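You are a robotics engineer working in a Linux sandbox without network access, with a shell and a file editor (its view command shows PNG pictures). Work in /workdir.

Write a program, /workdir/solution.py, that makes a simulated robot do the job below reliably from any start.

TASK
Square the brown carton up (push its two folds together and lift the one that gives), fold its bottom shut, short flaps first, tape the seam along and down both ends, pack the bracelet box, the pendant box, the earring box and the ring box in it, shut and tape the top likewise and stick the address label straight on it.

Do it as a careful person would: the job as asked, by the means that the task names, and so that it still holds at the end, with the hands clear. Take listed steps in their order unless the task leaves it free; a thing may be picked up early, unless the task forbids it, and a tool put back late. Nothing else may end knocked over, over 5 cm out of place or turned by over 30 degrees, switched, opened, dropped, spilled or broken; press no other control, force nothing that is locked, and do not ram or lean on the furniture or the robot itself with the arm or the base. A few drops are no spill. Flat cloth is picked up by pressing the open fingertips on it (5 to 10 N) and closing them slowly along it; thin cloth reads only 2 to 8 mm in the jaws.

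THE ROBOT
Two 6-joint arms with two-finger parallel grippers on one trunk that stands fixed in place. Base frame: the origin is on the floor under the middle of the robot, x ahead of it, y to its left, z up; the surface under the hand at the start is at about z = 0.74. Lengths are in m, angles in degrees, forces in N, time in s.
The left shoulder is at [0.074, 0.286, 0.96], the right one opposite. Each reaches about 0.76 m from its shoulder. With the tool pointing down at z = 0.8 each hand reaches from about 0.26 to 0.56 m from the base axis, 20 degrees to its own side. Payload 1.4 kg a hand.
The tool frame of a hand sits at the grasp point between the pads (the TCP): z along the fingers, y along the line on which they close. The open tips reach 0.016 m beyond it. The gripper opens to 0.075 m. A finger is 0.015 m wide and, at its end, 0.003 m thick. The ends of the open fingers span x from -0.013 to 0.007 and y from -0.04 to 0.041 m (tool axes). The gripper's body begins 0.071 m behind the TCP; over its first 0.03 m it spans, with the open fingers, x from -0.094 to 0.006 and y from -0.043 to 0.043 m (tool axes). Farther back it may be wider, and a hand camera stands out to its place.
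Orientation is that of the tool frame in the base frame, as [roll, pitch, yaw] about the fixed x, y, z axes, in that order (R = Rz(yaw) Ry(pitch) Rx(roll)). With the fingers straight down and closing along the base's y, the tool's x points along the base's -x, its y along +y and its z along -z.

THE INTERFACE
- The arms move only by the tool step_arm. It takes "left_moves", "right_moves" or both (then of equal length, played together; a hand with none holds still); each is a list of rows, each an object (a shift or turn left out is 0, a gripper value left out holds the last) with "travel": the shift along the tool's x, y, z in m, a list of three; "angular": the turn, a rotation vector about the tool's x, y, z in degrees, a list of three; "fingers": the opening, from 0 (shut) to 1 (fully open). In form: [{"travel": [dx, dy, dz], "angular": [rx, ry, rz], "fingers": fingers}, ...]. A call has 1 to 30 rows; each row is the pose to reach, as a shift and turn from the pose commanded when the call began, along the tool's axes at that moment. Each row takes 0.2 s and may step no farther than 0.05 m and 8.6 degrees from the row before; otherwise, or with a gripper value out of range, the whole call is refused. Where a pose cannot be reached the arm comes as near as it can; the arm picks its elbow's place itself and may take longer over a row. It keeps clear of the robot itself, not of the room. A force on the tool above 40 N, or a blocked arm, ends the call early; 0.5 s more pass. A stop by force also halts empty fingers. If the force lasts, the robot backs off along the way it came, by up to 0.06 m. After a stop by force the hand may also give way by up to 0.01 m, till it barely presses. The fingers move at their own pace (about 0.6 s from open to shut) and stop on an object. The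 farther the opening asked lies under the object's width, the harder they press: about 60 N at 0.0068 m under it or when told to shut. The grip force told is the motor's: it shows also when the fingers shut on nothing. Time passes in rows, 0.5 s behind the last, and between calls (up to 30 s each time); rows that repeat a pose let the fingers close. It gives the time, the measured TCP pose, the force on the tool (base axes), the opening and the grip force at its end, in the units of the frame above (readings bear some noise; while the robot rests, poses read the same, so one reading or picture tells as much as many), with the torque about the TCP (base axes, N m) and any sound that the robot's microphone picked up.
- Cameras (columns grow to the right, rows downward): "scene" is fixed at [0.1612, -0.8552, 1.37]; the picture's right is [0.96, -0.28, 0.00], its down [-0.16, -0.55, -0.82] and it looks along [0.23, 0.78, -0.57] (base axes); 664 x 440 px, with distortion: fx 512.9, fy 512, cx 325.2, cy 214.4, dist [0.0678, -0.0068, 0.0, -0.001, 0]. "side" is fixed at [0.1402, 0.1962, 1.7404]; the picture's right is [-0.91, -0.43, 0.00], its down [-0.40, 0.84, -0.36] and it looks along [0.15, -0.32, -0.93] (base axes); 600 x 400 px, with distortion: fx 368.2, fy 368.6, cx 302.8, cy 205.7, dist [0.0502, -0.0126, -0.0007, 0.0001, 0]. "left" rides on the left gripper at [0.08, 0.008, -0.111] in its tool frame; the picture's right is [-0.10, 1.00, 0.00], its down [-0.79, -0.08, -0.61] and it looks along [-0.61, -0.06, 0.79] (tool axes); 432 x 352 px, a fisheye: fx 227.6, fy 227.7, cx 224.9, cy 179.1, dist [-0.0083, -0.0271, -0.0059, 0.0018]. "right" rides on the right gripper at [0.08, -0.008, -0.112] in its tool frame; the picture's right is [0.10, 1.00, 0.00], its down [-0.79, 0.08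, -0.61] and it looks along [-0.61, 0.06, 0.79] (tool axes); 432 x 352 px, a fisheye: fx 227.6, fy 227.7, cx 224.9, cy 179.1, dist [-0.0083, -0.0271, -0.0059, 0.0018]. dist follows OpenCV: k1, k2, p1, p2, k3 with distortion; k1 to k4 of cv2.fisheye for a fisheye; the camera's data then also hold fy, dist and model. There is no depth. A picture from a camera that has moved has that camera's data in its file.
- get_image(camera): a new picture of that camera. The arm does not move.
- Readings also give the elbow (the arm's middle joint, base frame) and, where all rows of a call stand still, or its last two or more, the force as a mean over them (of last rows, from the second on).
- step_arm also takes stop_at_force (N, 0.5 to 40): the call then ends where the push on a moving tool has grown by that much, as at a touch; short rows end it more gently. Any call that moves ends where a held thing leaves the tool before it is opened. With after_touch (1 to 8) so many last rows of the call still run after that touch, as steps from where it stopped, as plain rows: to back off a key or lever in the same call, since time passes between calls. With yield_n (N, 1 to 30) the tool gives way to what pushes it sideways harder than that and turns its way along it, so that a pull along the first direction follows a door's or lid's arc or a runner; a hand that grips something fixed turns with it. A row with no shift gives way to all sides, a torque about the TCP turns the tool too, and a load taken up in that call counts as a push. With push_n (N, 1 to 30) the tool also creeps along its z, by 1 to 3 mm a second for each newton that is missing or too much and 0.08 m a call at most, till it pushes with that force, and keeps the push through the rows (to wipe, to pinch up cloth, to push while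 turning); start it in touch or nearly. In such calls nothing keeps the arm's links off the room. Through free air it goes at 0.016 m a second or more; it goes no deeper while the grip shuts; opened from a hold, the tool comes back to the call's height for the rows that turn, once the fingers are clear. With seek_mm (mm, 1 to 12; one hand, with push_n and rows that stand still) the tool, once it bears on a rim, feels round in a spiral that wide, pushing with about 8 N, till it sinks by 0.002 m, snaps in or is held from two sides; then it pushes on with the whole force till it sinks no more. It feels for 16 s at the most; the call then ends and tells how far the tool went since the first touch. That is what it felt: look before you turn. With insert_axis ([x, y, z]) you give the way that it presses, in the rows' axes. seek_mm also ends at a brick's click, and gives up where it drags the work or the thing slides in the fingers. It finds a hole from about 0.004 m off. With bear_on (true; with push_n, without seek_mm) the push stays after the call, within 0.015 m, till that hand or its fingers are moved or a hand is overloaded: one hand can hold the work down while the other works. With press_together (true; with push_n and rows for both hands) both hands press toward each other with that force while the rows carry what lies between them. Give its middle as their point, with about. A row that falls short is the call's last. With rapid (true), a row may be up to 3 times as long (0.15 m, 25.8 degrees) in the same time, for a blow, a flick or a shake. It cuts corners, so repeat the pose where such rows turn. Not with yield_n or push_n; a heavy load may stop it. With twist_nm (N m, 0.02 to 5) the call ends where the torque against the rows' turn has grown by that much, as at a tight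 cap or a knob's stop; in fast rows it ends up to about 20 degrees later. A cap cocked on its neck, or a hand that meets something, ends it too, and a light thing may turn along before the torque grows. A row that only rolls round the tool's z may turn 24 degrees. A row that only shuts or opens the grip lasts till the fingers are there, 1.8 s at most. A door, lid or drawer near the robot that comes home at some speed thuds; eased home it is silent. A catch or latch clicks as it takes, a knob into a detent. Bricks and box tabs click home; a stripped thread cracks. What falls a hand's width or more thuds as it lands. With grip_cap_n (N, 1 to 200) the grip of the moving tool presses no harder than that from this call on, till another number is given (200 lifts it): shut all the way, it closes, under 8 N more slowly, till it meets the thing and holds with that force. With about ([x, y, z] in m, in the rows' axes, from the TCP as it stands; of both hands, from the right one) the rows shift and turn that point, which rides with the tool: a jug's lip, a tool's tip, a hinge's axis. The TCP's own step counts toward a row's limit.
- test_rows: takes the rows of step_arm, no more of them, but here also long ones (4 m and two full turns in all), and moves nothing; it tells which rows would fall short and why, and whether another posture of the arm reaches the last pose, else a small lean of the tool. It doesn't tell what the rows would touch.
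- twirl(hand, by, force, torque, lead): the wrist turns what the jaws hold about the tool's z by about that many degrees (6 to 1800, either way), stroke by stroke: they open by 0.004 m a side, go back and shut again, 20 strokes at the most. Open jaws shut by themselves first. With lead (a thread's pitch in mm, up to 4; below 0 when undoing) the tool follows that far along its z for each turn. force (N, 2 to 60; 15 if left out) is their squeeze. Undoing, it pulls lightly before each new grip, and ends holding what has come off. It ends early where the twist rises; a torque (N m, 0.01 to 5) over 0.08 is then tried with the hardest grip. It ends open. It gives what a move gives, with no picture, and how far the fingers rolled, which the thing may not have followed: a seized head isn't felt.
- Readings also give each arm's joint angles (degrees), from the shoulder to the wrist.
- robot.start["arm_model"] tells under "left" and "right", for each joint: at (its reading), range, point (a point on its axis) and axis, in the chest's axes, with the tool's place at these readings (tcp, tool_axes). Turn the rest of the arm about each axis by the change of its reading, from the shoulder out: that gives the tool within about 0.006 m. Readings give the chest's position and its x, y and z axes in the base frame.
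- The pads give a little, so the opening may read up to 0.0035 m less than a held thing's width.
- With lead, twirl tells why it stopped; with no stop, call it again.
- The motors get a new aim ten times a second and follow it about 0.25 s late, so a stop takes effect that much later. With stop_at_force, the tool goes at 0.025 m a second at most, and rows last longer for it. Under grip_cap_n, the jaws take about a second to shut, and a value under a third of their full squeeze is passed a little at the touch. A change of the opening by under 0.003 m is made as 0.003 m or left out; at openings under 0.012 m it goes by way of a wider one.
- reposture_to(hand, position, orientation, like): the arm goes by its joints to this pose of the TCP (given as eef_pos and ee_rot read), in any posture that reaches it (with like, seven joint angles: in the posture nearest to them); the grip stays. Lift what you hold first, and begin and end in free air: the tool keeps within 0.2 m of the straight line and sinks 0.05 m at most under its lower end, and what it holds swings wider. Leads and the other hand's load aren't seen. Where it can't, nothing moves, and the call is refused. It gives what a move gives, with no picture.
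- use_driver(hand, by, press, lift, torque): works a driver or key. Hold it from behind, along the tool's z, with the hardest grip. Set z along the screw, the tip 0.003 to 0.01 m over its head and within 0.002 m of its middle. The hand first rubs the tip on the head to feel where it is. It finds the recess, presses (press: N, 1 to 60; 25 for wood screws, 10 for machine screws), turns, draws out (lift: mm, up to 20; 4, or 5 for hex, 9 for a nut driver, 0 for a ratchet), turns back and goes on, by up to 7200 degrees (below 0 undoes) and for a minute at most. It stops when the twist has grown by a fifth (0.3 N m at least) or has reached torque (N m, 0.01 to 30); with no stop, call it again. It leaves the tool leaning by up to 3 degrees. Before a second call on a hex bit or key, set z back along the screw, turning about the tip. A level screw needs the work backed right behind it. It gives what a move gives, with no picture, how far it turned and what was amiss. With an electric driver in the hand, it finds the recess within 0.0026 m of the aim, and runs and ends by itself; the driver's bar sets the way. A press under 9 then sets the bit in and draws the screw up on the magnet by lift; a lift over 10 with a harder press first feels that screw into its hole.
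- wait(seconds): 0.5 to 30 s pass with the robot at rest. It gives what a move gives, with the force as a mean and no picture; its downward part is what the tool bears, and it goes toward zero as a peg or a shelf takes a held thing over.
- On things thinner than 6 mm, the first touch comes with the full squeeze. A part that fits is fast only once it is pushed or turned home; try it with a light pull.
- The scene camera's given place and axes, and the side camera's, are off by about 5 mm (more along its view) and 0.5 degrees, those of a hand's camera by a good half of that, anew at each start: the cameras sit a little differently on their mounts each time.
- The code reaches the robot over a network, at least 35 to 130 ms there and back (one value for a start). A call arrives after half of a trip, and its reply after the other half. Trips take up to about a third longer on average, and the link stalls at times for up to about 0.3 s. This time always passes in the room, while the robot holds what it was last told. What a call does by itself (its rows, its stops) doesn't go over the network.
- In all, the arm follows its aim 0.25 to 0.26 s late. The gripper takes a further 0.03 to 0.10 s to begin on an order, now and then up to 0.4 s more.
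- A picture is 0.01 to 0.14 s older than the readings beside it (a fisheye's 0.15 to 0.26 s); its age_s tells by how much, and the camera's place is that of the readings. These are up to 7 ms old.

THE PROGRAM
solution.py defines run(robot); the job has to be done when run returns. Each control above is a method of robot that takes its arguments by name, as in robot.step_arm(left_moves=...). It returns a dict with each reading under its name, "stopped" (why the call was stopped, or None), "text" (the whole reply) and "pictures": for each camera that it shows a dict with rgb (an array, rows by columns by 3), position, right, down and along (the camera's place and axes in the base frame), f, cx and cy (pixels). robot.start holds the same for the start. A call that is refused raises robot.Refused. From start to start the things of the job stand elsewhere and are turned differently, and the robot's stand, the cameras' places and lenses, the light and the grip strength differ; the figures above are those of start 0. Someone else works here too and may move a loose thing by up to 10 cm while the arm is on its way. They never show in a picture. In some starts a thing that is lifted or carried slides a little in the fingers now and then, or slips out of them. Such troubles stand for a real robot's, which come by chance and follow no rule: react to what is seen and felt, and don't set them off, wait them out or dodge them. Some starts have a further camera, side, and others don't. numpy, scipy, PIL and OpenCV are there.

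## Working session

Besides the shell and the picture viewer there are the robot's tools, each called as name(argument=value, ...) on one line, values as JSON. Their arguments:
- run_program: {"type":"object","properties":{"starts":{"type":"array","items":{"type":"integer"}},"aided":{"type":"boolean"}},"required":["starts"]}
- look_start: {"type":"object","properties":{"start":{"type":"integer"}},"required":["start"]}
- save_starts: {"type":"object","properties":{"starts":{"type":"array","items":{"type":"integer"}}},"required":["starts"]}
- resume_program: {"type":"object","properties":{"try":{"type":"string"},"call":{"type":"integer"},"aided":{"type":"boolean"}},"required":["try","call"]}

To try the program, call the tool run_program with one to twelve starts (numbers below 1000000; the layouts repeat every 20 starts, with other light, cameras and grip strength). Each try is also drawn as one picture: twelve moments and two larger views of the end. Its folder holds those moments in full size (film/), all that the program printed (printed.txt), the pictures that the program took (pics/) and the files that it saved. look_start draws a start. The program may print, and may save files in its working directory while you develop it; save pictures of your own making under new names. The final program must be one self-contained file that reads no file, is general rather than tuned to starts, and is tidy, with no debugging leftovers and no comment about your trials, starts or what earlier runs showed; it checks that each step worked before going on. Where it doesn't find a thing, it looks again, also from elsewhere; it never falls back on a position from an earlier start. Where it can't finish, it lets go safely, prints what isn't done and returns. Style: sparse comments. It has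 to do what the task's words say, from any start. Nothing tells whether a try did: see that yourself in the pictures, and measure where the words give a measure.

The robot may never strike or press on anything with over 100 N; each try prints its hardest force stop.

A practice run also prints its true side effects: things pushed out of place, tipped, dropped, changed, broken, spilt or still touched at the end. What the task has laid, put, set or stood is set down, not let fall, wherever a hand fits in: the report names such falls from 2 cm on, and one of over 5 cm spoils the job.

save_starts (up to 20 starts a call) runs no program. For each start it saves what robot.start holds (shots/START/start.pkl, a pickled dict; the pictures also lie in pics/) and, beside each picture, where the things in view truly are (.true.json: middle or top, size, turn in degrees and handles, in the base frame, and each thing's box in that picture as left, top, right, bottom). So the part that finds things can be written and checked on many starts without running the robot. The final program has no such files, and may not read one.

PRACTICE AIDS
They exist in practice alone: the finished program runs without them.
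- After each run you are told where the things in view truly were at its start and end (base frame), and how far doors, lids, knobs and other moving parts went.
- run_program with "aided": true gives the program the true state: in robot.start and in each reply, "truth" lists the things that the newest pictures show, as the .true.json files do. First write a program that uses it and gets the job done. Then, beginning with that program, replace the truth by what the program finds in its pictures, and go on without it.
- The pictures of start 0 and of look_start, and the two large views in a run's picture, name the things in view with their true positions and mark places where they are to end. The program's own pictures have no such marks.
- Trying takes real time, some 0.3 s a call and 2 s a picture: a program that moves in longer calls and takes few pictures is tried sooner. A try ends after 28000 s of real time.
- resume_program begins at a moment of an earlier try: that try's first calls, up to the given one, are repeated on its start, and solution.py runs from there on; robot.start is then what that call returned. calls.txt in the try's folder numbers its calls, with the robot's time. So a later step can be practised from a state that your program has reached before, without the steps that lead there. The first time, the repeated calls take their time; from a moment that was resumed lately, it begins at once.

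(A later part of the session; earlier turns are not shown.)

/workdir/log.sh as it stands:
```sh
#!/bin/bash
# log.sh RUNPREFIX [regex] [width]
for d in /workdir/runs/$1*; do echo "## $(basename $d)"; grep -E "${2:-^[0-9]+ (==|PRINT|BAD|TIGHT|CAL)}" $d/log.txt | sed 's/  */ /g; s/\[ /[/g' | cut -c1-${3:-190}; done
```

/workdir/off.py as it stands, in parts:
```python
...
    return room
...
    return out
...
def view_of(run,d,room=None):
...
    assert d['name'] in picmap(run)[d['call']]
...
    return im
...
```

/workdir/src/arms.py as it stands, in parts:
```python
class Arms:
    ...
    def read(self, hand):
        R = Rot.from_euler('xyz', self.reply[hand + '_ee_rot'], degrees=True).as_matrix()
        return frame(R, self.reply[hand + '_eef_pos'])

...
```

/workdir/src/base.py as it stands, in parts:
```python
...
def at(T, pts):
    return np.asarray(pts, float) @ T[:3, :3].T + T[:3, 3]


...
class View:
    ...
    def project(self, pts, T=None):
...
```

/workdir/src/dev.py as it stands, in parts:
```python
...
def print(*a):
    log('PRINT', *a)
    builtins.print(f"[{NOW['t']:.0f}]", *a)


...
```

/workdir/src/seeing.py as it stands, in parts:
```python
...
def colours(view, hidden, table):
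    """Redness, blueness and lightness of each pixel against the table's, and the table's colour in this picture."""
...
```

View /workdir/runs/074_start4/film.png

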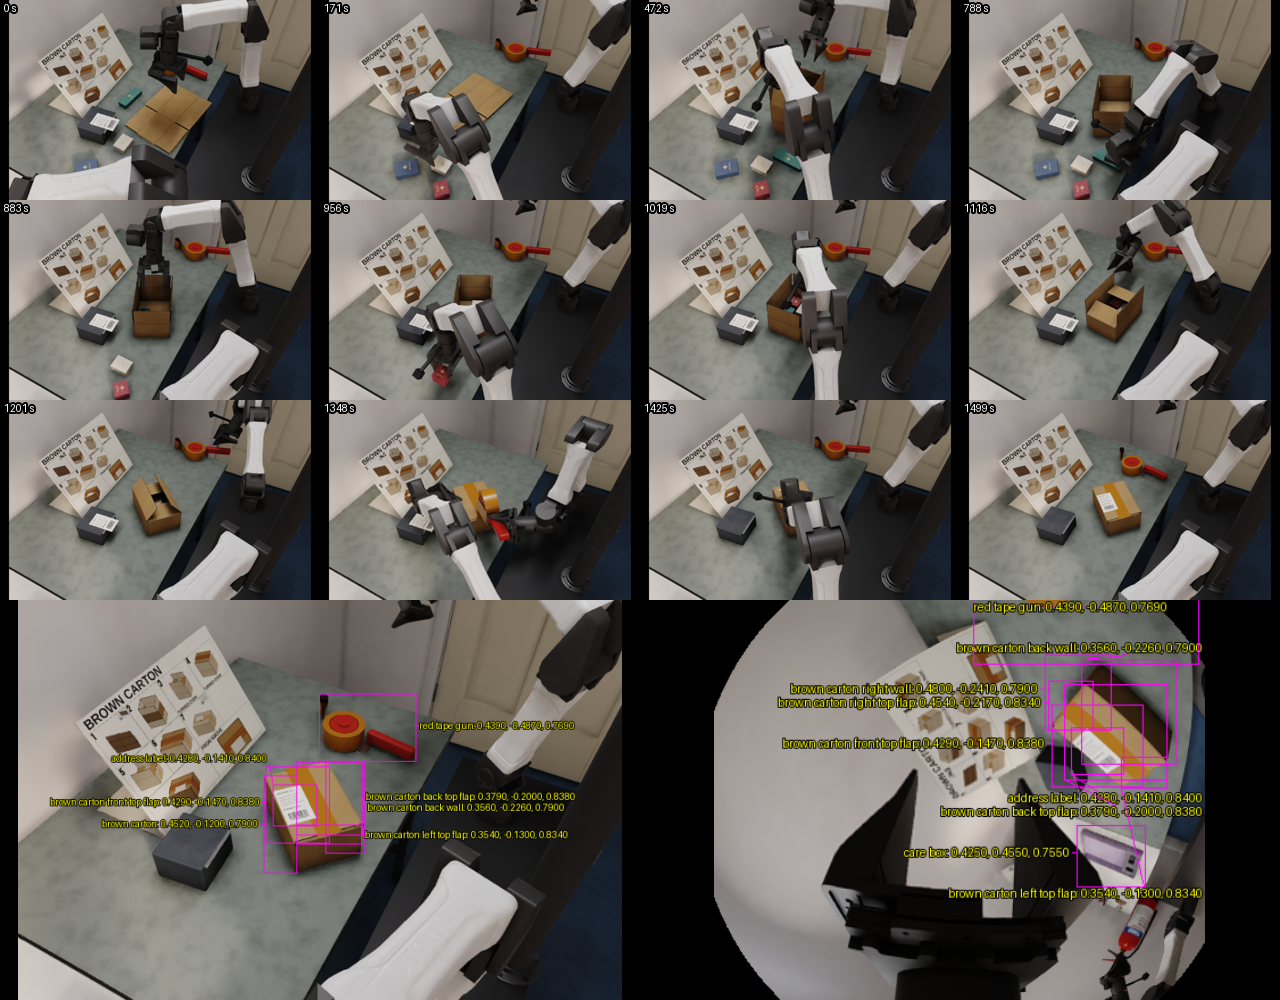

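```bash
cd /workdir; ./log.sh 074_start4 '' 130; grep -h "CAL bias" runs/074*/log.txt
```

```text
## 074_start4
0 == take_stock call 0 cpu 0 
58 CAL [-1.2 0.6 0. 2.2 -1.6 -0.7] [-0. -0.5 0.3 0.1 -1.8 -4.7] cart Ly(358,-130) -99 [2] s0.81 c0.83 d4.6 ERR(3,-5) -0.6 K(350,-2
58 CAL bias (-2,5,0) 0.5
58 == move_gun call 44 cpu 8 K(348,-199,6) yaw-99 up(-0,0) sk2 b[-,-,-,-] t[-,-0,0,-]
87 == square call 64 cpu 9 K(348,-199,6) yaw-99 up(-0,0) sk2 b[-,-0,-,-] t[-,-0,0,-]
141 TIGHT move the earring box 2
380 == stand_up False call 226 cpu 19 K(486,-182,73) yaw-112 up(0,-0) sk89 b[-,3,-1,-] t[-,0,0,-]
405 == slide call 242 cpu 20 K(386,-142,119) yaw-65 up(-0,-90) sk86 b[-0,3,-1,0] t[-,0,-,-]
420 == bend 1 call 254 cpu 20 K(382,-147,119) yaw-90 up(0,-90) sk86 b[0,3,-1,0] t[1,-,-,-0]
444 == bend 3 call 270 cpu 20 K(378,-144,119) yaw-88 up(-0,-90) sk88 b[0,24,-1,0] t[2,0,-,-]
462 == fold_pair call 285 cpu 21 K(383,-150,119) yaw-86 up(0,-90) sk87 b[0,24,-1,22] t[0,-,-,-0]
503 == slide call 302 cpu 21 K(386,-147,119) yaw-88 up(-0,-90) sk89 b[-2,90,-2,79] t[-,0,-,-0]
503 == bend 2 call 302 cpu 21 K(386,-147,119) yaw-88 up(-0,-90) sk89 b[-2,90,-2,79] t[-,0,-,-0]
527 == bend 0 call 319 cpu 22 K(393,-146,119) yaw-87 up(0,-90) sk87 b[-1,90,40,82] t[0,-,-,-0]
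548 == slide call 334 cpu 22 K(399,-143,119) yaw-87 up(0,-90) sk87 b[38,90,32,88] t[0,-,-,-0]
561 == tape call 346 cpu 22 K(405,-165,119) yaw-41 up(-0,-90) sk87 b[38,90,32,88] t[1,-,-,-0]
575 BAD take_gun tape Gu(403,-664) 17 s0.60 c0.90 d1.3 ERR(-17,0) 1.9 z0.769 tilt0
736 == tip_over call 453 cpu 24 K(405,-168,119) yaw-41 up(0,-90) sk87 b[90,90,90,90] t[2,-,-,-]
755 == stand_up True call 471 cpu 25 K(343,-236,74) yaw-40 up(-0,0) sk87 b[90,90,90,90] t[-,0,1,-]
781 == pack bracelet box call 487 cpu 26 K(399,-143,50) yaw-65 up(-0,90) sk87 b[-,-,-,-] t[1,0,-1,-]
815 == pack pendant box call 510 cpu 27 K(399,-143,50) yaw-65 up(-0,90) sk87 b[90,-,-,90] t[1,0,-1,-0]
883 == pack earring box call 558 cpu 28 K(399,-143,50) yaw-65 up(-0,90) sk87 b[90,-,-,90] t[1,0,-1,-0]
938 == pack ring box call 602 cpu 29 K(399,-143,50) yaw-65 up(-0,90) sk87 b[-,90,90,-] t[1,0,-1,-0]
1001 == slide call 657 cpu 30 K(401,-142,50) yaw-66 up(-0,90) sk87 b[-,90,90,-] t[-0,0,-1,-0]
1019 == bend 1 call 670 cpu 31 K(388,-144,50) yaw-89 up(0,90) sk87 b[-,-,90,90] t[-0,0,0,-0]
1043 == bend 3 call 686 cpu 31 K(392,-146,50) yaw-92 up(-0,90) sk87 b[-,90,90,-] t[-0,24,0,-0]
1062 == fold_pair call 701 cpu 32 K(389,-144,50) yaw-95 up(0,90) sk87 b[-,-,90,90] t[-0,24,0,24]
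1103 == slide call 718 cpu 32 K(390,-143,50) yaw-96 up(-0,90) sk87 b[90,90,-,-] t[-0,80,0,75]
1103 == bend 2 call 718 cpu 32 K(390,-143,50) yaw-96 up(-0,90) sk87 b[90,90,-,-] t[-0,80,0,75]
1137 == bend 0 call 735 cpu 32 K(393,-142,50) yaw-99 up(-0,90) sk91 b[90,-,90,-] t[38,86,0,84]
1170 == slide call 751 cpu 33 K(394,-139,50) yaw-99 up(0,90) sk91 b[-,-,90,90] t[38,86,38,86]
1185 == tape call 764 cpu 33 K(402,-168,50) yaw-41 up(-0,90) sk91 b[90,-,90,90] t[38,86,38,86]
1250 BAD take_gun tape Gu(410,-671) 18 s0.56 c0.90 d1.3 ERR(-19,1) 1.9 z0.769 tilt0
1401 == put_label call 890 cpu 36 K(402,-168,50) yaw-41 up(0,90) sk91 b[-,-,-,-] t[90,90,90,90]
1474 == move_gun call 943 cpu 37 K(402,-168,50) yaw-41 up(-0,90) sk91 b[-,-,-,-] t[90,90,90,90]
1498 PRINT DONE 12
1499 == end call 963 cpu 38 K(402,-168,50) yaw-41 up(-0,90) sk91 b[-,-,-,-] t[90,90,90,90]
61 CAL bias (0,6,0) 0.5
60 CAL bias (15,6,0) 0.1
58 CAL bias (11,5,0) 0.6
55 CAL bias (-4,1,0) -0.3
63 CAL bias (12,8,0) 1.7
58 CAL bias (-2,5,0) 0.5
59 CAL bias (10,9,0) 1.1
62 CAL bias (5,-1,0) -1.3
```

```bash
cd /workdir; python3 - <<'E'
import glob,os,re
for d in sorted(glob.glob('runs/074_*')):
    fs=sorted(glob.glob(d+'/ck_*.pkl'),key=lambda f:int(re.findall(r'ck_(\d+)',f)[0]))
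    print(d,len(glob.glob(d+'/pics/*.png')),[ (int(re.findall(r'ck_(\d+)',f)[0]),int(os.path.getmtime(f)-os.path.getmtime(fs[0]))) for f in fs[::4]+fs[-1:]])
E
for s in 3 6 13 17 4; do echo "# $s"; grep -E "tip_over|^[0-9]+ (PRINT)" runs/074_start$s/log.txt | sed 's/  */ /g' | cut -c1-150 | head -16; done
```

```text
runs/074_start0 251 [(0, 0), (364, 938), (426, 1092), (613, 1514), (613, 1514)]
runs/074_start13 230 [(0, 0), (229, 591), (293, 779), (554, 1579), (757, 2119)]
runs/074_start17 143 [(0, 0), (140, 404), (205, 592), (357, 1114), (454, 1268)]
runs/074_start2 50 [(0, 0), (104, 234)]
runs/074_start3 253 [(0, 0), (200, 539), (264, 726), (414, 1200), (739, 2081)]
runs/074_start4 312 [(0, 0), (242, 703), (302, 877), (453, 1331), (558, 1609), (686, 1941), (751, 2205), (963, 2971), (963, 2971)]
runs/074_start6 257 [(0, 0), (407, 986), (469, 1141), (695, 1786), (783, 1957)]
runs/074_start9 50 [(0, 0), (112, 258)]
# 3
112 PRINT square: the bracelet box was missed
643 == tip_over call 414 cpu 29 K(396,-177,119) yaw-43 up(-0,-90) sk89 b[90,90,-,90] t[-0,-,-,-]
648 mv 415 tip_over r(356,-219,209) lag(-0,-0,-2) 0.6d F[0,-2,2] w54.7 K(396,-177,119) yaw-43 up(-0,-90) sk89 b[90,90,90,90] t[-0,-,-,0]
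648 see tip_over cart St(395,-179) -43 [89, 83, 90, 86, 90] s0.93 c0.91 d1.2 ERR(1,1) 0.0 K(396,-177,119) yaw-43 up(-0,-90) sk89 b[90,90,90,90] t[-0,-
649 mv 419 tip_over r(355,-220,196) lag(-1,1,-1) 0.6d F[0,2,4] w54.7 K(396,-177,119) yaw-43 up(-0,-90) sk89 b[90,90,90,90] t[-0,-,-,0]
651 mv 420 tip_over r(354,-219,182) lag(-2,2,1) 0.9d F[0,1,10] w54.5 K(399,-176,119) yaw-43 up(0,-90) sk89 b[90,90,90,90] t[-2,-,-,0]
652 mv 421 tip_over r(335,-240,181) lag(-1,2,-2) 0.1d F[5,2,2] w54.7 K(384,-191,128) yaw-43 up(0,-82) sk89 b[90,90,90,90] t[0,-,-,0]
654 mv 422 tip_over r(311,-264,175) lag(-5,-0,-5) 1.6d F[6,3,2] w54.7 K(412,-161,119) yaw-43 up(0,-90) sk89 b[90,90,90,90] t[0,-,-,0]
655 mv 423 tip_over r(295,-281,171) lag(-3,0,-1) 0.8d F[5,0,1] w54.7 K(412,-161,119) yaw-44 up(0,-90) sk89 b[90,90,90,90] t[0,0,-,0]
656 mv 424 tip_over r(281,-297,162) lag(-2,1,-0) 0.8d F[6,1,1] w54.7 K(412,-161,119) yaw-44 up(0,-90) sk89 b[90,90,90,90] t[0,0,-,0]
658 mv 425 tip_over r(277,-299,138) lag(-4,1,-1) 1.2d F[2,1,4] w54.7 K(412,-161,119) yaw-44 up(0,-90) sk89 b[90,90,90,90] t[0,0,-,0]
659 mv 426 tip_over r(274,-302,108) lag(-4,2,-1) 1.2d F[1,3,3] w54.7 K(412,-161,119) yaw-44 up(0,-90) sk89 b[90,90,-,90] t[0,0,-,0]
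661 mv 427 tip_over r(252,-332,136) lag(2,1,2) 1.1d F[1,3,-4] w54.7 K(412,-161,119) yaw-44 up(0,-90) sk89 b[90,90,90,90] t[0,-,-,0]
663 mv 428 tip_over r(183,-512,320) lag(0,1,4) 0.9d F[3,0,-4] w54.7 K(412,-161,119) yaw-44 up(-0,-90) sk89 b[90,90,-,-] t[-,-,-,-]
663 see tip_over cart St(411,-161) -44 [89, 84, 90, 86, 90] s0.91 c0.91 d2.3 ERR(1,-0) 0.3 K(412,-161,119) yaw-44 up(-0,-90) sk89 b[90,90,-,-] t[-,-,-
663 PRINT tip_over: the carton did not go over
# 6
451 PRINT square: the earring box was missed
812 PRINT tape: the carton does not stay where it was seen
1022 == tip_over call 695 cpu 47 
1026 mv 696 tip_over r(400,-205,206) lag(-1,-0,-4) 0.7d F[0,-1,3] w54.8 K(441,-163,119) yaw-44 up(0,-90) sk90 b[90,90,90,90] t[0,-,-,0]
1027 mv 697 tip_over r(402,-203,217) lag(1,2,7) 1.2d F[-1,-2,-4] w54.8 K(441,-163,119) yaw-44 up(0,-90) sk90 b[90,90,90,90] t[0,-,-,0]
1028 mv 698 tip_over r(403,-202,210) lag(2,3,1) 0.8d F[-5,0,0] w54.8 K(441,-163,119) yaw-44 up(0,-90) sk90 b[90,90,90,90] t[0,-,-,0]
1029 mv 699 tip_over r(398,-207,209) lag(-3,-2,-1) 0.8d F[7,-1,1] w54.8 K(441,-163,119) yaw-44 up(0,-90) sk90 b[90,90,90,90] t[0,-,-,0]
1029 see tip_over cart St(442,-163) -44 [90, 85, 90, 90, 90] s0.89 c0.93 d1.1 ERR(-1,0) 0.0 K(441,-163,119) yaw-44 up(0,-90) sk90 b[90,90,90,90] t[0,-
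1031 mv 703 tip_over r(397,-206,189) lag(-4,-0,-5) 1.3d F[0,0,3] w54.8 K(441,-163,119) yaw-44 up(0,-90) sk90 b[90,90,90,90] t[0,-,-,0]
1032 mv 704 tip_over r(402,-205,199) lag(1,1,5) 1.0d F[-1,1,-4] w54.8 K(441,-163,119) yaw-44 up(0,-90) sk90 b[90,90,90,90] t[0,-,-,0]
1032 mv 705 tip_over r(403,-207,194) lag(2,-1,-1) 0.6d F[-4,0,-1] w54.8 K(441,-163,119) yaw-44 up(0,-90) sk90 b[90,90,90,90] t[0,-,-,0]
1034 mv 706 tip_over r(401,-204,180) lag(0,2,0) 0.8d F[1,0,10] w54.8 K(445,-157,119) yaw-44 up(0,-90) sk90 b[90,90,90,90] t[-3,-,-,0]
1035 mv 707 tip_over r(378,-227,180) lag(-2,0,-2) 0.7d F[6,2,2] w54.8 K(428,-176,130) yaw-44 up(0,-80) sk90 b[90,90,90,90] t[1,-,-,0]
1037 mv 708 tip_over r(356,-249,174) lag(-4,-1,-4) 1.1d F[6,2,4] w54.8 K(410,-194,137) yaw-44 up(0,-69) sk90 b[90,90,90,90] t[1,-,-,0]
1038 mv 709 tip_over r(336,-268,165) lag(-6,-1,-5) 1.8d F[5,1,1] w54.8 K(459,-143,119) yaw-45 up(-0,-90) sk90 b[90,90,90,90] t[1,-0,-,0]
1039 mv 710 tip_over r(323,-282,158) lag(-4,-0,-2) 1.1d F[5,2,0] w54.8 K(460,-142,119) yaw-45 up(-0,-90) sk90 b[90,90,90,90] t[1,-0,-,0]
# 13
660 PRINT tape: the tape has not stuck all the way
827 == tip_over call 554 cpu 34 K(417,-182,119) yaw-37 up(0,-90) sk88 b[90,90,90,90] t[1,-,-,-]
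830 mv 555 tip_over r(384,-233,208) lag(-1,-1,-2) 0.3d F[1,-2,3] w54.8 K(417,-182,119) yaw-37 up(0,-90) sk88 b[90,90,90,90] t[1,-0,-,-]
830 see tip_over cart St(418,-185) -36 [88, 85, 90, 87, 90] s0.89 c0.89 d1.2 ERR(-1,2) -0.7 K(417,-182,119) yaw-37 up(0,-90) sk88 b[90,90,90,90] t[1,-
831 mv 559 tip_over r(382,-233,195) lag(-1,-0,-0) 0.5d F[0,1,4] w54.8 K(417,-182,119) yaw-37 up(0,-90) sk88 b[90,90,90,90] t[1,-,-,0]
833 mv 560 tip_over r(381,-233,181) lag(-2,0,2) 0.8d F[-2,0,8] w54.8 K(420,-180,119) yaw-36 up(0,-90) sk88 b[90,90,90,90] t[-1,-,-,0]
834 mv 561 tip_over r(366,-256,181) lag(1,1,0) 0.5d F[6,0,4] w54.8 K(407,-197,129) yaw-36 up(0,-81) sk88 b[90,90,90,90] t[1,-,-,0]
836 mv 562 tip_over r(347,-282,176) lag(-1,-1,-2) 1.0d F[6,-1,2] w54.8 K(392,-218,137) yaw-36 up(0,-70) sk88 b[90,90,90,90] t[1,-,-,0]
837 mv 563 tip_over r(329,-303,165) lag(-4,-2,-5) 2.0d F[5,0,1] w54.8 K(390,-221,137) yaw-36 up(-0,-69) sk88 b[90,90,90,90] t[1,-,-,0]
838 mv 564 tip_over r(317,-320,155) lag(-4,-1,-5) 1.8d F[1,1,2] w54.8 K(437,-157,119) yaw-36 up(0,-90) sk88 b[90,90,90,90] t[1,-,-,0]
839 mv 565 tip_over r(316,-321,134) lag(-3,0,-3) 0.9d F[1,0,3] w54.8 K(437,-157,119) yaw-36 up(0,-90) sk88 b[90,90,90,90] t[1,-,-,0]
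841 mv 566 tip_over r(314,-325,106) lag(-2,0,-1) 0.9d F[2,1,4] w54.8 K(437,-157,119) yaw-36 up(0,-90) sk88 b[90,90,-,90] t[1,-0,-,0]
842 mv 567 tip_over r(293,-360,133) lag(1,-2,0) 0.6d F[0,2,-5] w54.8 K(437,-157,119) yaw-36 up(0,-90) sk88 b[90,90,-,90] t[1,-0,-,0]
846 mv 568 tip_over r(360,-402,428) lag(-3,1,6) 1.2d F[-1,-1,-5] w54.8 K(437,-157,119) yaw-36 up(0,-90) sk88 b[90,90,90,90] t[1,-,-,-]
846 see tip_over cart St(441,-156) -36 [89, -2, 0, 1, -2] s0.91 c0.89 d2.5 ERR(-3,-1) -0.3 K(437,-157,119) yaw-36 up(0,-90) sk88 b[90,90,90,90] t[1,-,
885 PRINT pack: the carton does not stay where it was seen
# 17
558 == tip_over call 357 cpu 19 K(440,-166,119) yaw-40 up(-0,-90) sk87 b[90,90,90,90] t[1,-,-,-]
561 mv 358 tip_over r(398,-209,206) lag(-1,4,-4) 1.5d F[0,-2,3] w54.8 K(440,-166,119) yaw-40 up(0,-90) sk87 b[90,90,90,90] t[1,-,-,-0]
562 mv 359 tip_over r(401,-217,209) lag(2,-4,-0) 1.7d F[-1,-1,-5] w54.8 K(440,-166,119) yaw-40 up(-0,-90) sk87 b[90,90,90,90] t[1,-0,-,-]
563 mv 360 tip_over r(399,-212,212) lag(-0,1,3) 0.3d F[-1,0,-4] w54.8 K(440,-166,119) yaw-40 up(0,-90) sk87 b[90,90,90,90] t[1,-,-,-0]
563 see tip_over cart St(442,-164) -40 [87, 86, 90, 87, 90] s0.84 c0.87 d1.2 ERR(-2,-2) 0.2 K(440,-166,119) yaw-40 up(0,-90) sk87 b[90,90,90,90] t[1,-
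565 mv 364 tip_over r(403,-211,195) lag(0,-1,0) 0.5d F[1,-2,3] w54.8 K(440,-166,119) yaw-40 up(-0,-90) sk87 b[90,90,90,90] t[1,-0,-,-]
566 mv 365 tip_over r(405,-209,185) lag(2,1,5) 0.8d F[-1,-3,9] w54.8 K(443,-162,119) yaw-40 up(-0,-90) sk87 b[90,90,90,90] t[-2,-0,-,-]
568 mv 366 tip_over r(388,-230,186) lag(4,2,4) 1.2d F[7,1,4] w54.8 K(429,-178,128) yaw-40 up(0,-82) sk87 b[90,90,90,90] t[1,-0,-,-]
569 mv 367 tip_over r(367,-254,181) lag(2,1,3) 0.8d F[6,-1,5] w54.8 K(413,-197,136) yaw-40 up(-0,-71) sk87 b[90,90,90,90] t[1,-0,-,-]
571 mv 368 tip_over r(349,-275,173) lag(1,-1,3) 0.6d F[5,-1,4] w54.8 K(398,-215,139) yaw-40 up(-0,-61) sk87 b[90,90,90,90] t[2,-0,-,-]
572 mv 369 tip_over r(332,-292,159) lag(-2,-2,-2) 1.2d F[6,-1,0] w54.8 K(383,-232,138) yaw-42 up(0,-51) sk87 b[90,90,90,90] t[2,-0,-,-]
573 mv 370 tip_over r(332,-292,136) lag(-0,1,-1) 0.6d F[1,2,3] w54.8 K(380,-232,74) yaw-40 up(-0,0) sk87 b[90,90,90,90] t[-,-0,1,-]
575 mv 371 tip_over r(327,-296,105) lag(-2,1,-2) 1.0d F[1,1,4] w54.8 K(380,-232,74) yaw-40 up(-0,0) sk87 b[90,90,90,90] t[-,-0,1,-]
576 mv 372 tip_over r(304,-328,131) lag(1,-1,-1) 0.5d F[0,3,-4] w54.8 K(380,-232,74) yaw-40 up(-0,0) sk87 b[90,90,90,90] t[-,-0,1,-]
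580 mv 373 tip_over r(362,-404,425) lag(-1,-0,2) 0.8d F[1,2,-6] w54.8 K(380,-232,74) yaw-40 up(-0,0) sk87 b[90,90,90,90] t[-,-0,1,-]
580 see tip_over cart Ly(375,-230) 140 [92] s0.93 c0.84 d2.4 ERR(3,-0) 0.1 K(380,-232,74) yaw-40 up(-0,0) sk87 b[90,90,90,90] t[-,-0,1,-]
# 4
736 == tip_over call 453 cpu 24 K(405,-168,119) yaw-41 up(0,-90) sk87 b[90,90,90,90] t[2,-,-,-]
740 mv 454 tip_over r(369,-213,209) lag(-1,-0,-2) 0.7d F[1,-1,3] w54.9 K(405,-168,119) yaw-41 up(-0,-90) sk87 b[90,90,90,90] t[2,0,-,-]
740 see tip_over cart St(406,-167) -41 [88, 86, 90, 86, 90] s0.91 c0.90 d1.2 ERR(-1,-0) 0.5 K(405,-168,119) yaw-41 up(-0,-90) sk87 b[90,90,90,90] t[2,
741 mv 458 tip_over r(369,-210,195) lag(0,1,-1) 0.4d F[1,-3,4] w54.9 K(405,-168,119) yaw-40 up(0,-90) sk87 b[90,90,90,90] t[2,-,-,-0]
742 mv 459 tip_over r(369,-207,186) lag(0,4,4) 1.1d F[-2,2,12] w54.9 K(408,-164,119) yaw-41 up(0,-90) sk87 b[90,90,90,90] t[-2,-,-,-0]
744 mv 460 tip_over r(352,-227,187) lag(3,6,4) 1.8d F[6,2,5] w54.9 K(395,-179,127) yaw-41 up(-0,-83) sk87 b[90,90,90,90] t[2,-,-,-0]
745 mv 461 tip_over r(330,-252,182) lag(0,3,3) 0.9d F[4,1,5] w54.9 K(378,-199,136) yaw-41 up(-0,-72) sk87 b[90,90,90,90] t[2,-,-,-0]
747 mv 462 tip_over r(311,-275,173) lag(-3,-0,1) 0.7d F[4,1,5] w54.9 K(361,-219,139) yaw-41 up(0,-61) sk87 b[90,90,90,90] t[2,-,-,-0]
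748 mv 463 tip_over r(296,-289,161) lag(-3,1,-1) 0.6d F[6,0,2] w54.9 K(348,-231,137) yaw-41 up(0,-52) sk87 b[90,90,90,90] t[3,-,-,-0]
749 mv 464 tip_over r(293,-292,136) lag(-4,2,-3) 1.3d F[0,1,4] w54.9 K(341,-237,75) yaw-40 up(0,2) sk87 b[90,90,90,90] t[-,-,1,-0]
750 mv 465 tip_over r(290,-295,107) lag(-4,2,-2) 1.1d F[0,2,4] w54.9 K(343,-236,74) yaw-40 up(0,0) sk87 b[90,90,90,90] t[-,-,1,-0]
752 mv 466 tip_over r(270,-326,136) lag(3,1,2) 1.0d F[0,2,-6] w54.9 K(343,-236,74) yaw-40 up(-0,0) sk87 b[90,90,90,90] t[-,0,1,-]
755 mv 467 tip_over r(365,-405,421) lag(2,-1,-1) 0.3d F[-2,5,-6] w54.9 K(343,-236,74) yaw-40 up(0,0) sk87 b[90,90,90,90] t[-,0,1,-]
755 see tip_over cart Ly(344,-233) 140 [92] s0.95 c0.92 d2.5 ERR(-4,-0) 0.3 K(343,-236,74) yaw-40 up(-0,0) sk87 b[90,90,90,90] t[-,0,1,-]
1498 PRINT DONE 12
```

```bash
cd /workdir; f(){ awk -v a=$2 -v b=$3 '$1>=a && $1<=b' runs/074_start$1/log.txt | grep -E "${4:-.}" | sed 's/  */ /g; s/\[ /[/g; s/ K(.*//' | cut -c1-${5:-140}; }; declare -f f > /tmp/f.sh; echo "#0"; f 0 60 100 | head -34; f 0 690 780 "fit|see|BAD|==" | head -12; echo "#4";  f 4 561 590 "fit|see|BAD|==" | head
```

```text
#0
61 mv 39 survey r(361,-404,425) lag(-2,-1,2) 0.7d F[1,2,-6] w74.9
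61 fit scsi cart Ly(313,-173) -82 [3] s0.96 c0.91 d3.4 ERR(6,-2) -0.0
61 fit scsi cart Ly(313,-173) -82 [3] s0.95 c0.91 d3.4 ERR(6,-2) 0.0
61 CAL [0.1 0.3 0.2 1. 2.9 2.1] [-0.3 0.3 0.5 -1.4 -2.3 -0.8] cart Ly(320,-169) -82 [2] s0.90 c0.92 d2.2 ERR(-1,-6) -0.4
61 CAL bias (0,6,0) 0.5
61 fit scsilelele tape Gu(385,-482) -18 s0.50 c0.89 d1.9 ERR(-1,-16) 26.6 z0.769 tilt0
61 fit scsilelele tape Gu(452,-480) 177 s0.49 c0.89 d1.7 ERR(-68,-19) 11.8 z0.769 tilt0
61 fit scsilelele tape Gu(443,-462) -151 s0.45 c0.86 d1.9 ERR(-60,-36) -20.4 z0.769 tilt0
61 fit scsilelele tape Gu(416,-451) -99 s0.66 c0.89 d1.6 ERR(-32,-47) -72.6 z0.769 tilt0
61 fit scsilelele labe La(395,129) 2 s0.12 c0.34 d3.2 ERR(107,4) 8.3 z0.815 tilt0
61 fit scsilelele labe La(502,130) 11 s0.98 c0.90 d1.4 ERR(1,3) -0.0 z0.815 tilt0
61 fit scsilelele labe La(501,130) 10 s0.97 c0.90 d1.4 ERR(1,3) 0.2 z0.815 tilt0
61 fit scsilelele labe La(502,130) 12 s0.94 c0.91 d1.4 ERR(1,3) -1.1 z0.815 tilt0
61 fit scsilelele brac Bo(400,100) 0 s0.00 c0.00 d47.3 ERR(146,-168) 70.5 z0.753 tilt0
61 fit scsilelele brac Bo(550,-69) 71 s0.96 c0.94 d1.1 ERR(-4,1) -0.3 z0.753 tilt0
61 fit scsilelele brac Bo(550,-69) 71 s0.95 c0.94 d1.1 ERR(-4,1) -0.3 z0.753 tilt0
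61 fit scsilelele brac Bo(550,-69) -109 s0.97 c0.94 d1.1 ERR(-4,1) -0.3 z0.753 tilt0
61 fit scsilelele pend Bo(400,100) 0 s0.00 c0.00 d44.7 ERR(-111,94) -10.5 z0.755 tilt0
61 fit scsilelele pend Bo(291,196) -12 s0.91 c0.92 d1.6 ERR(-2,-3) 1.4 z0.755 tilt0
61 fit scsilelele pend Bo(291,196) -12 s0.91 c0.92 d1.6 ERR(-2,-3) 1.5 z0.755 tilt0
61 fit scsilelele pend Bo(290,195) 49 s0.33 c0.72 d1.8 ERR(-1,-1) -59.8 z0.755 tilt0
61 fit scsilelele earr Bo(403,98) -34 s0.01 c0.07 d30.7 ERR(-133,-118) 39.1 z0.754 tilt0
61 fit scsilelele earr Bo(270,-19) 6 s0.99 c0.97 d0.8 ERR(-0,-0) -0.0 z0.754 tilt0
61 fit scsilelele earr Bo(276,-16) -85 s0.47 c0.76 d0.9 ERR(-7,-3) -89.9 z0.754 tilt0
61 fit scsilelele earr Bo(270,-19) 6 s0.98 c0.97 d0.8 ERR(-0,-0) -0.0 z0.754 tilt0
61 fit scsilelele ring Bo(388,100) -17 s0.19 c0.43 d2.2 ERR(-37,11) -4.5 z0.759 tilt0
61 fit scsilelele ring Bo(353,113) 68 s0.95 c0.96 d1.5 ERR(-2,-2) 0.2 z0.759 tilt0
61 fit scsilelele ring Bo(353,113) -22 s0.95 c0.96 d1.5 ERR(-2,-2) 0.2 z0.759 tilt0
61 fit scsilelele ring Bo(353,113) -111 s0.96 c0.96 d1.5 ERR(-2,-2) -0.8 z0.759 tilt0
61 == move_gun call 45 cpu 8
61 TIGHT move the tape gun -2
61 TIGHT take the tape gun -1
75 mv 47 take_gun r(407,-391,117) lag(-0,-0,0) 0.3d F[0,-1,3] w60.1
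75 fit scsiri tape Gu(421,-449) -107 s0.59 c0.85 d2.7 ERR(-37,-50) -64.2 z0.769 tilt0
690 == slide call 458 cpu 30
693 fit scsile cart St(404,-142) -86 [88, 39, 87, 33, 86] s0.87 c0.88 d1.9 ERR(-2,-2) 0.2
693 see pinch_flap cart St(404,-142) -86 [88, 39, 87, 33, 86] s0.87 c0.88 d1.9 ERR(-2,-2) 0.2
702 fit scsile cart St(407,-179) -40 [88, 38, 87, 31, 86] s0.88 c0.88 d1.6 ERR(-1,0) -0.7
702 see slide cart St(407,-179) -40 [88, 38, 87, 31, 86] s0.88 c0.88 d1.6 ERR(-1,0) -0.7
702 == tape call 470 cpu 31
712 fit scsiri tape Gu(368,-470) -50 s0.47 c0.81 d2.8 ERR(35,19) -67.1 z0.769 tilt0
712 fit scsileri tape Gu(378,-461) -72 s0.43 c0.75 d2.0 ERR(25,10) -45.4 z0.769 tilt0
712 fit scsileri tape Gu(378,-461) -72 s0.43 c0.75 d2.0 ERR(25,10) -45.4 z0.769 tilt0
712 fit scsileri tape Gu(367,-508) 19 s0.60 c0.81 d1.6 ERR(36,57) 43.6 z0.769 tilt0
712 fit scsileri tape Gu(365,-476) -39 s0.46 c0.76 d2.2 ERR(38,25) -78.7 z0.769 tilt0
712 fit scsileri tape Gu(425,-507) 139 s0.53 c0.77 d1.8 ERR(-22,55) -76.4 z0.769 tilt0
#4
561 fit scsile cart St(408,-167) -41 [88, 38, 92, 30, 87] s0.90 c0.81 d2.0 ERR(-3,1) -0.2
561 see slide cart St(408,-167) -41 [88, 38, 92, 30, 87] s0.90 c0.81 d2.0 ERR(-3,1) -0.2
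561 == tape call 346 cpu 22
575 fit scsiri tape Gu(403,-664) 16 s0.58 c0.90 d1.4 ERR(-17,0) 2.1 z0.769 tilt0
575 fit scsileri tape Gu(403,-664) 16 s0.58 c0.90 d1.4 ERR(-17,0) 2.1 z0.769 tilt0
575 fit scsileri tape Gu(403,-664) 16 s0.58 c0.90 d1.4 ERR(-17,0) 2.1 z0.769 tilt0
575 fit scsileri tape Gu(463,-657) 163 s0.52 c0.83 d2.2 ERR(-77,-7) 35.5 z0.769 tilt0
575 fit scsileri tape Gu(401,-636) -41 s0.44 c0.83 d4.0 ERR(-15,-28) 60.0 z0.769 tilt0
575 fit scsileri tape Gu(403,-664) 17 s0.60 c0.90 d1.3 ERR(-17,0) 1.9 z0.769 tilt0
575 see take_gun tape Gu(403,-664) 17 s0.60 c0.90 d1.3 ERR(-17,0) 1.9 z0.769 tilt0
```

View /workdir/runs/074_start0/film.png

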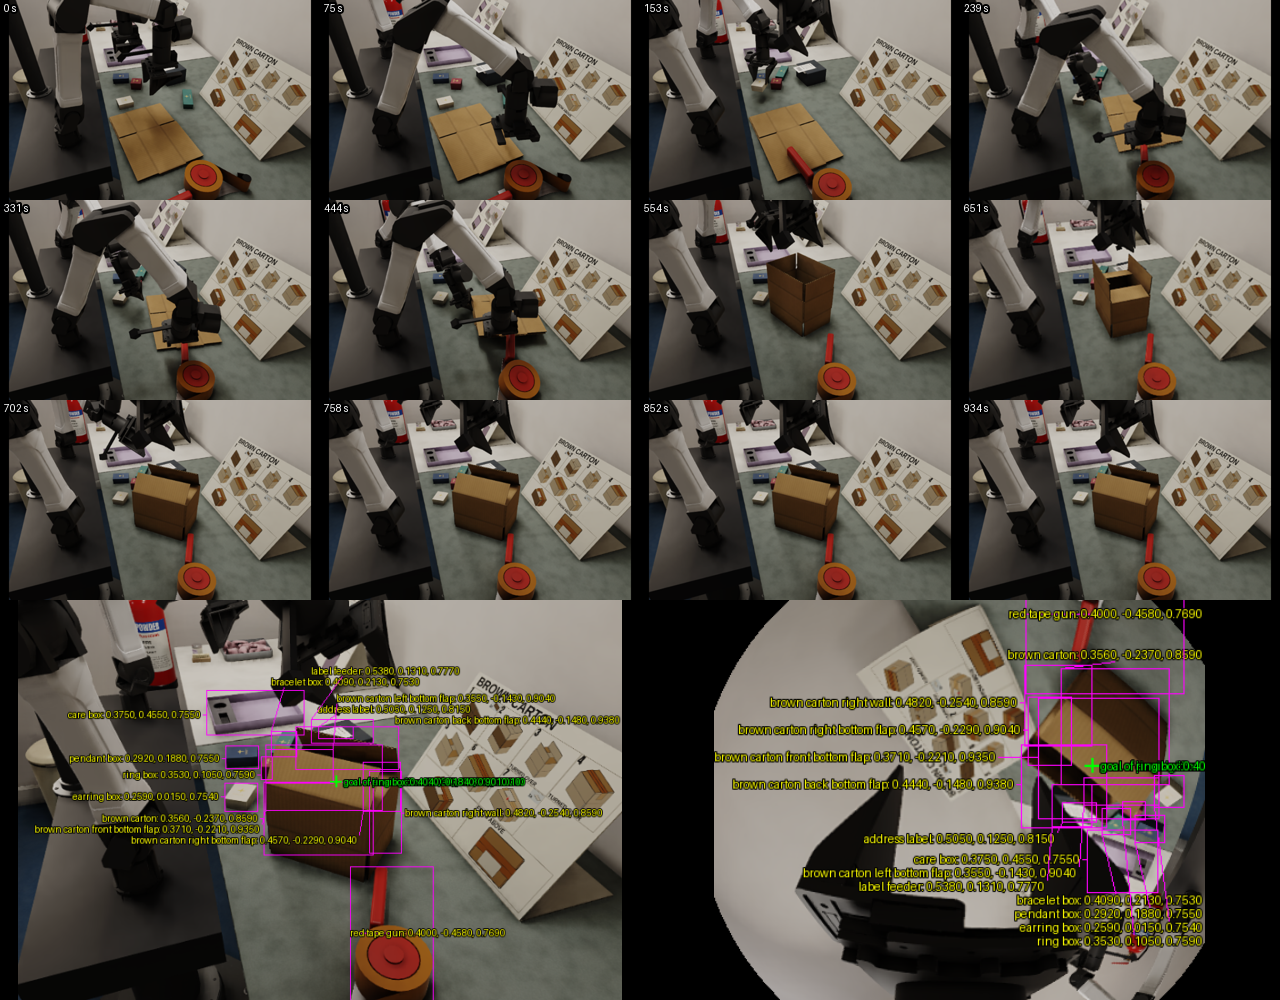

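```bash
cd /workdir; cat off.py; grep -hE " see .* tape Gu" runs/074_*/log.txt | sed 's/  */ /g' | cut -c1-100 | awk '{print $1,$3,$5,$6,$7,$8,$9,$10,$11}' | column -c 200
```

```text
import pickle, sys, time, os, glob, json
os.environ['OMP_NUM_THREADS']=os.environ['OPENBLAS_NUM_THREADS']='1'
import faulthandler; faulthandler.dump_traceback_later(560, exit=True)
for _p in open('/workdir/PARTS').read().split(): exec(compile(open(f'/workdir/src/{_p}.py').read(),f'/workdir/src/{_p}.py','exec'))
np.set_printoptions(precision=3,suppress=True,linewidth=200)
from PIL import Image
def rundir(r): return glob.glob(f'/workdir/runs/{r}*')[0]
def unpack_thing(p):
    t = object.__new__(globals()[p[0]]); t.__dict__.update(p[1]); return t
def room_at(run,call):
    a, r, things, held, start, calls, M, truth, step = pickle.load(open(f'{rundir(run)}/ck_{call}.pkl','rb'))
    class R0: Refused=KeyError
    R0.start=start; room=Bench(Arms(R0)); room.arms.__dict__.update(a); room.__dict__.update(r)
    room.things = {t.name: t for t in map(unpack_thing, things)}; room.held = {h: (unpack_thing(t), g) for h, (t, g) in held.items()}
    return room
def cks(run): return sorted(int(f.split('ck_')[1][:-4]) for f in glob.glob(rundir(run)+'/ck_*.pkl'))
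def fits(run):
    f=open(rundir(run)+'/fits.pkl','rb'); out=[]
    for _ in range(100000):
        try: t,w,g,views,others,pivot,found,err,truth,M=pickle.load(f)
        except EOFError: break
        out.append(dict(t=t,w=w,guess=unpack_thing(g),views=views,others=others,pivot=pivot,found=unpack_thing(found),err=err,truth=truth,M=M))
    return out
@lru_cache
def picmap(run):
    calls=[int(l.split()[0]) for l in open(rundir(run)+'/calls.txt') if l.strip().endswith('get_image')]
    files=sorted((f for f in glob.glob(rundir(run)+'/pics/*.png') if not os.path.basename(f).startswith('000_')),key=lambda f:int(os.path.basename(f).split('_')[0]))
    return dict(zip(calls[::-1],files[::-1]))
def view_of(run,d,room=None):
    v=object.__new__(View); v.__dict__.update(d); v.tints={}
    v.rgb=np.array(Image.open(picmap(run)[d['call']]).convert('RGB'))
    assert d['name'] in picmap(run)[d['call']]
    return room.develop(v) if room else v
def overlay(v,things,cols=((0,255,0),(255,0,255),(0,255,255))):
    im=v.rgb.copy()
    for t,c in zip(things,cols):
        pts,dirs,sol=Outline(t).placed(t)
        for p in v.project(pts): cv2.circle(im,(int(round(p[0])),int(round(p[1]))),0,c,-1)
    return im
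def tile(ims,cols=3,h=352,name='a'):
    ims=[cv2.resize(i,(int(i.shape[1]*h/i.shape[0]),h),interpolation=cv2.INTER_AREA) for i in ims]; rows=[np.hstack(ims[k:k+cols]) for k in range(0,len(ims),cols)]
    W=max(r.shape[1] for r in rows); Image.fromarray(np.vstack([np.pad(r,((0,0),(0,W-r.shape[1]),(0,0))) for r in rows])).save(f'/workdir/v/{name}.png')bash: column: command not found
```

```bash
cd /workdir; grep -E " see .* tape Gu" runs/074_*/log.txt | sed 's/  */ /g; s/runs.074_start//; s/.log.txt//' | awk '{printf "%s %s %s %s %s %s | ", $1,$5,$6,$7,$10,$11; if(NR%3==0)print ""}'; cat > /tmp/g.py <<'E'
exec(open('/workdir/off.py').read())
ims=[]
for s in (0,4,9,13):
    run=f'074_start{s}'; room=room_at(run,cks(run)[1]); F=[f for f in fits(run) if f['guess'].name=='tape gun' and f['w']=='take_gun'][0]
    t=F['truth']['red tape gun']; 
    for d in F['views'][:1]+F['views'][-1:]:
        v=view_of(run,d,room); c=v.project(at(F['M'],t['centre'])); r=0.19*v.f[0]/np.linalg.norm(v.T[:3,3]-t['centre'])
        crop=lambda im: cv2.warpAffine(im,np.array([[100/r,0,100-c[0]*100/r],[0,100/r,100-c[1]*100/r]]),(200,200))
        u,w=np.nan_to_num(v.colours[...,0]),np.nan_to_num(v.colours[...,1])
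        g=lambda a: np.dstack([np.clip(a*255,0,255).astype(np.uint8)]*3)
        ims+=[crop(overlay(v,[F['found']])),crop(g(u/1.6)),crop(g(-w/1.6))]
tile(ims,6,200)
E
python3 /tmp/g.py && echo ok
```

```text
0:75 Gu(387,-496) 10 s0.74 ERR(-3,-2) -1.9 | 0:81 Gu(386,-502) 9 s0.68 ERR(-3,3) -0.4 | 0:98 Gu(357,-476) -72 s0.70 ERR(-2,6) -2.1 | 
0:712 Gu(367,-508) 19 s0.60 ERR(36,57) 43.6 | 13:71 Gu(370,-418) 6 s0.67 ERR(-5,0) -0.7 | 13:86 Gu(374,-521) 16 s0.58 ERR(-7,2) -1.1 | 
13:508 Gu(373,-520) 16 s0.61 ERR(-7,1) -0.9 | 13:676 Gu(374,-518) 16 s0.60 ERR(-7,1) -1.1 | 17:71 Gu(527,-480) 22 s0.57 ERR(-4,1) -0.3 | 
17:86 Gu(468,-525) 25 s0.63 ERR(-6,3) 0.5 | 17:404 Gu(468,-520) 26 s0.60 ERR(-6,-2) 0.1 | 2:67 Gu(360,-461) 13 s0.63 ERR(-2,9) 0.5 | 
2:83 Gu(364,-513) 13 s0.63 ERR(-2,8) -0.7 | 3:76 Gu(446,-494) 5 s0.65 ERR(-5,-1) -0.4 | 3:90 Gu(385,-495) 15 s0.62 ERR(-4,-0) -0.9 | 
3:492 Gu(388,-492) 14 s0.64 ERR(-8,-4) -0.8 | 4:70 Gu(452,-489) -6 s0.75 ERR(-9,4) -0.7 | 4:87 Gu(395,-667) 18 s0.64 ERR(-9,3) 0.3 | 
4:575 Gu(403,-664) 17 s0.60 ERR(-17,0) 1.9 | 4:1240 Gu(396,-676) 20 s0.69   | 4:1250 Gu(410,-671) 18 s0.56 ERR(-19,1) 1.9 | 
4:1478 Gu(406,-682) 20 s0.66 ERR(-10,0) 0.6 | 4:1494 Gu(448,-487) -6 s0.76 ERR(-8,5) -1.0 | 6:70 Gu(519,-363) 7 s0.64 ERR(-3,0) -0.6 | 
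6:86 Gu(476,-523) 26 s0.66 ERR(-4,1) -0.1 | 6:783 Gu(478,-524) 26 s0.63 ERR(-5,3) 0.0 | 6:856 Gu(480,-526) 26 s0.63 ERR(-6,3) -0.4 | 
9:76 Gu(384,-412) -2 s0.71 ERR(-4,6) -0.4 | 9:97 Gu(383,-488) 18 s0.62 ERR(-1,6) -0.6 | ok
```

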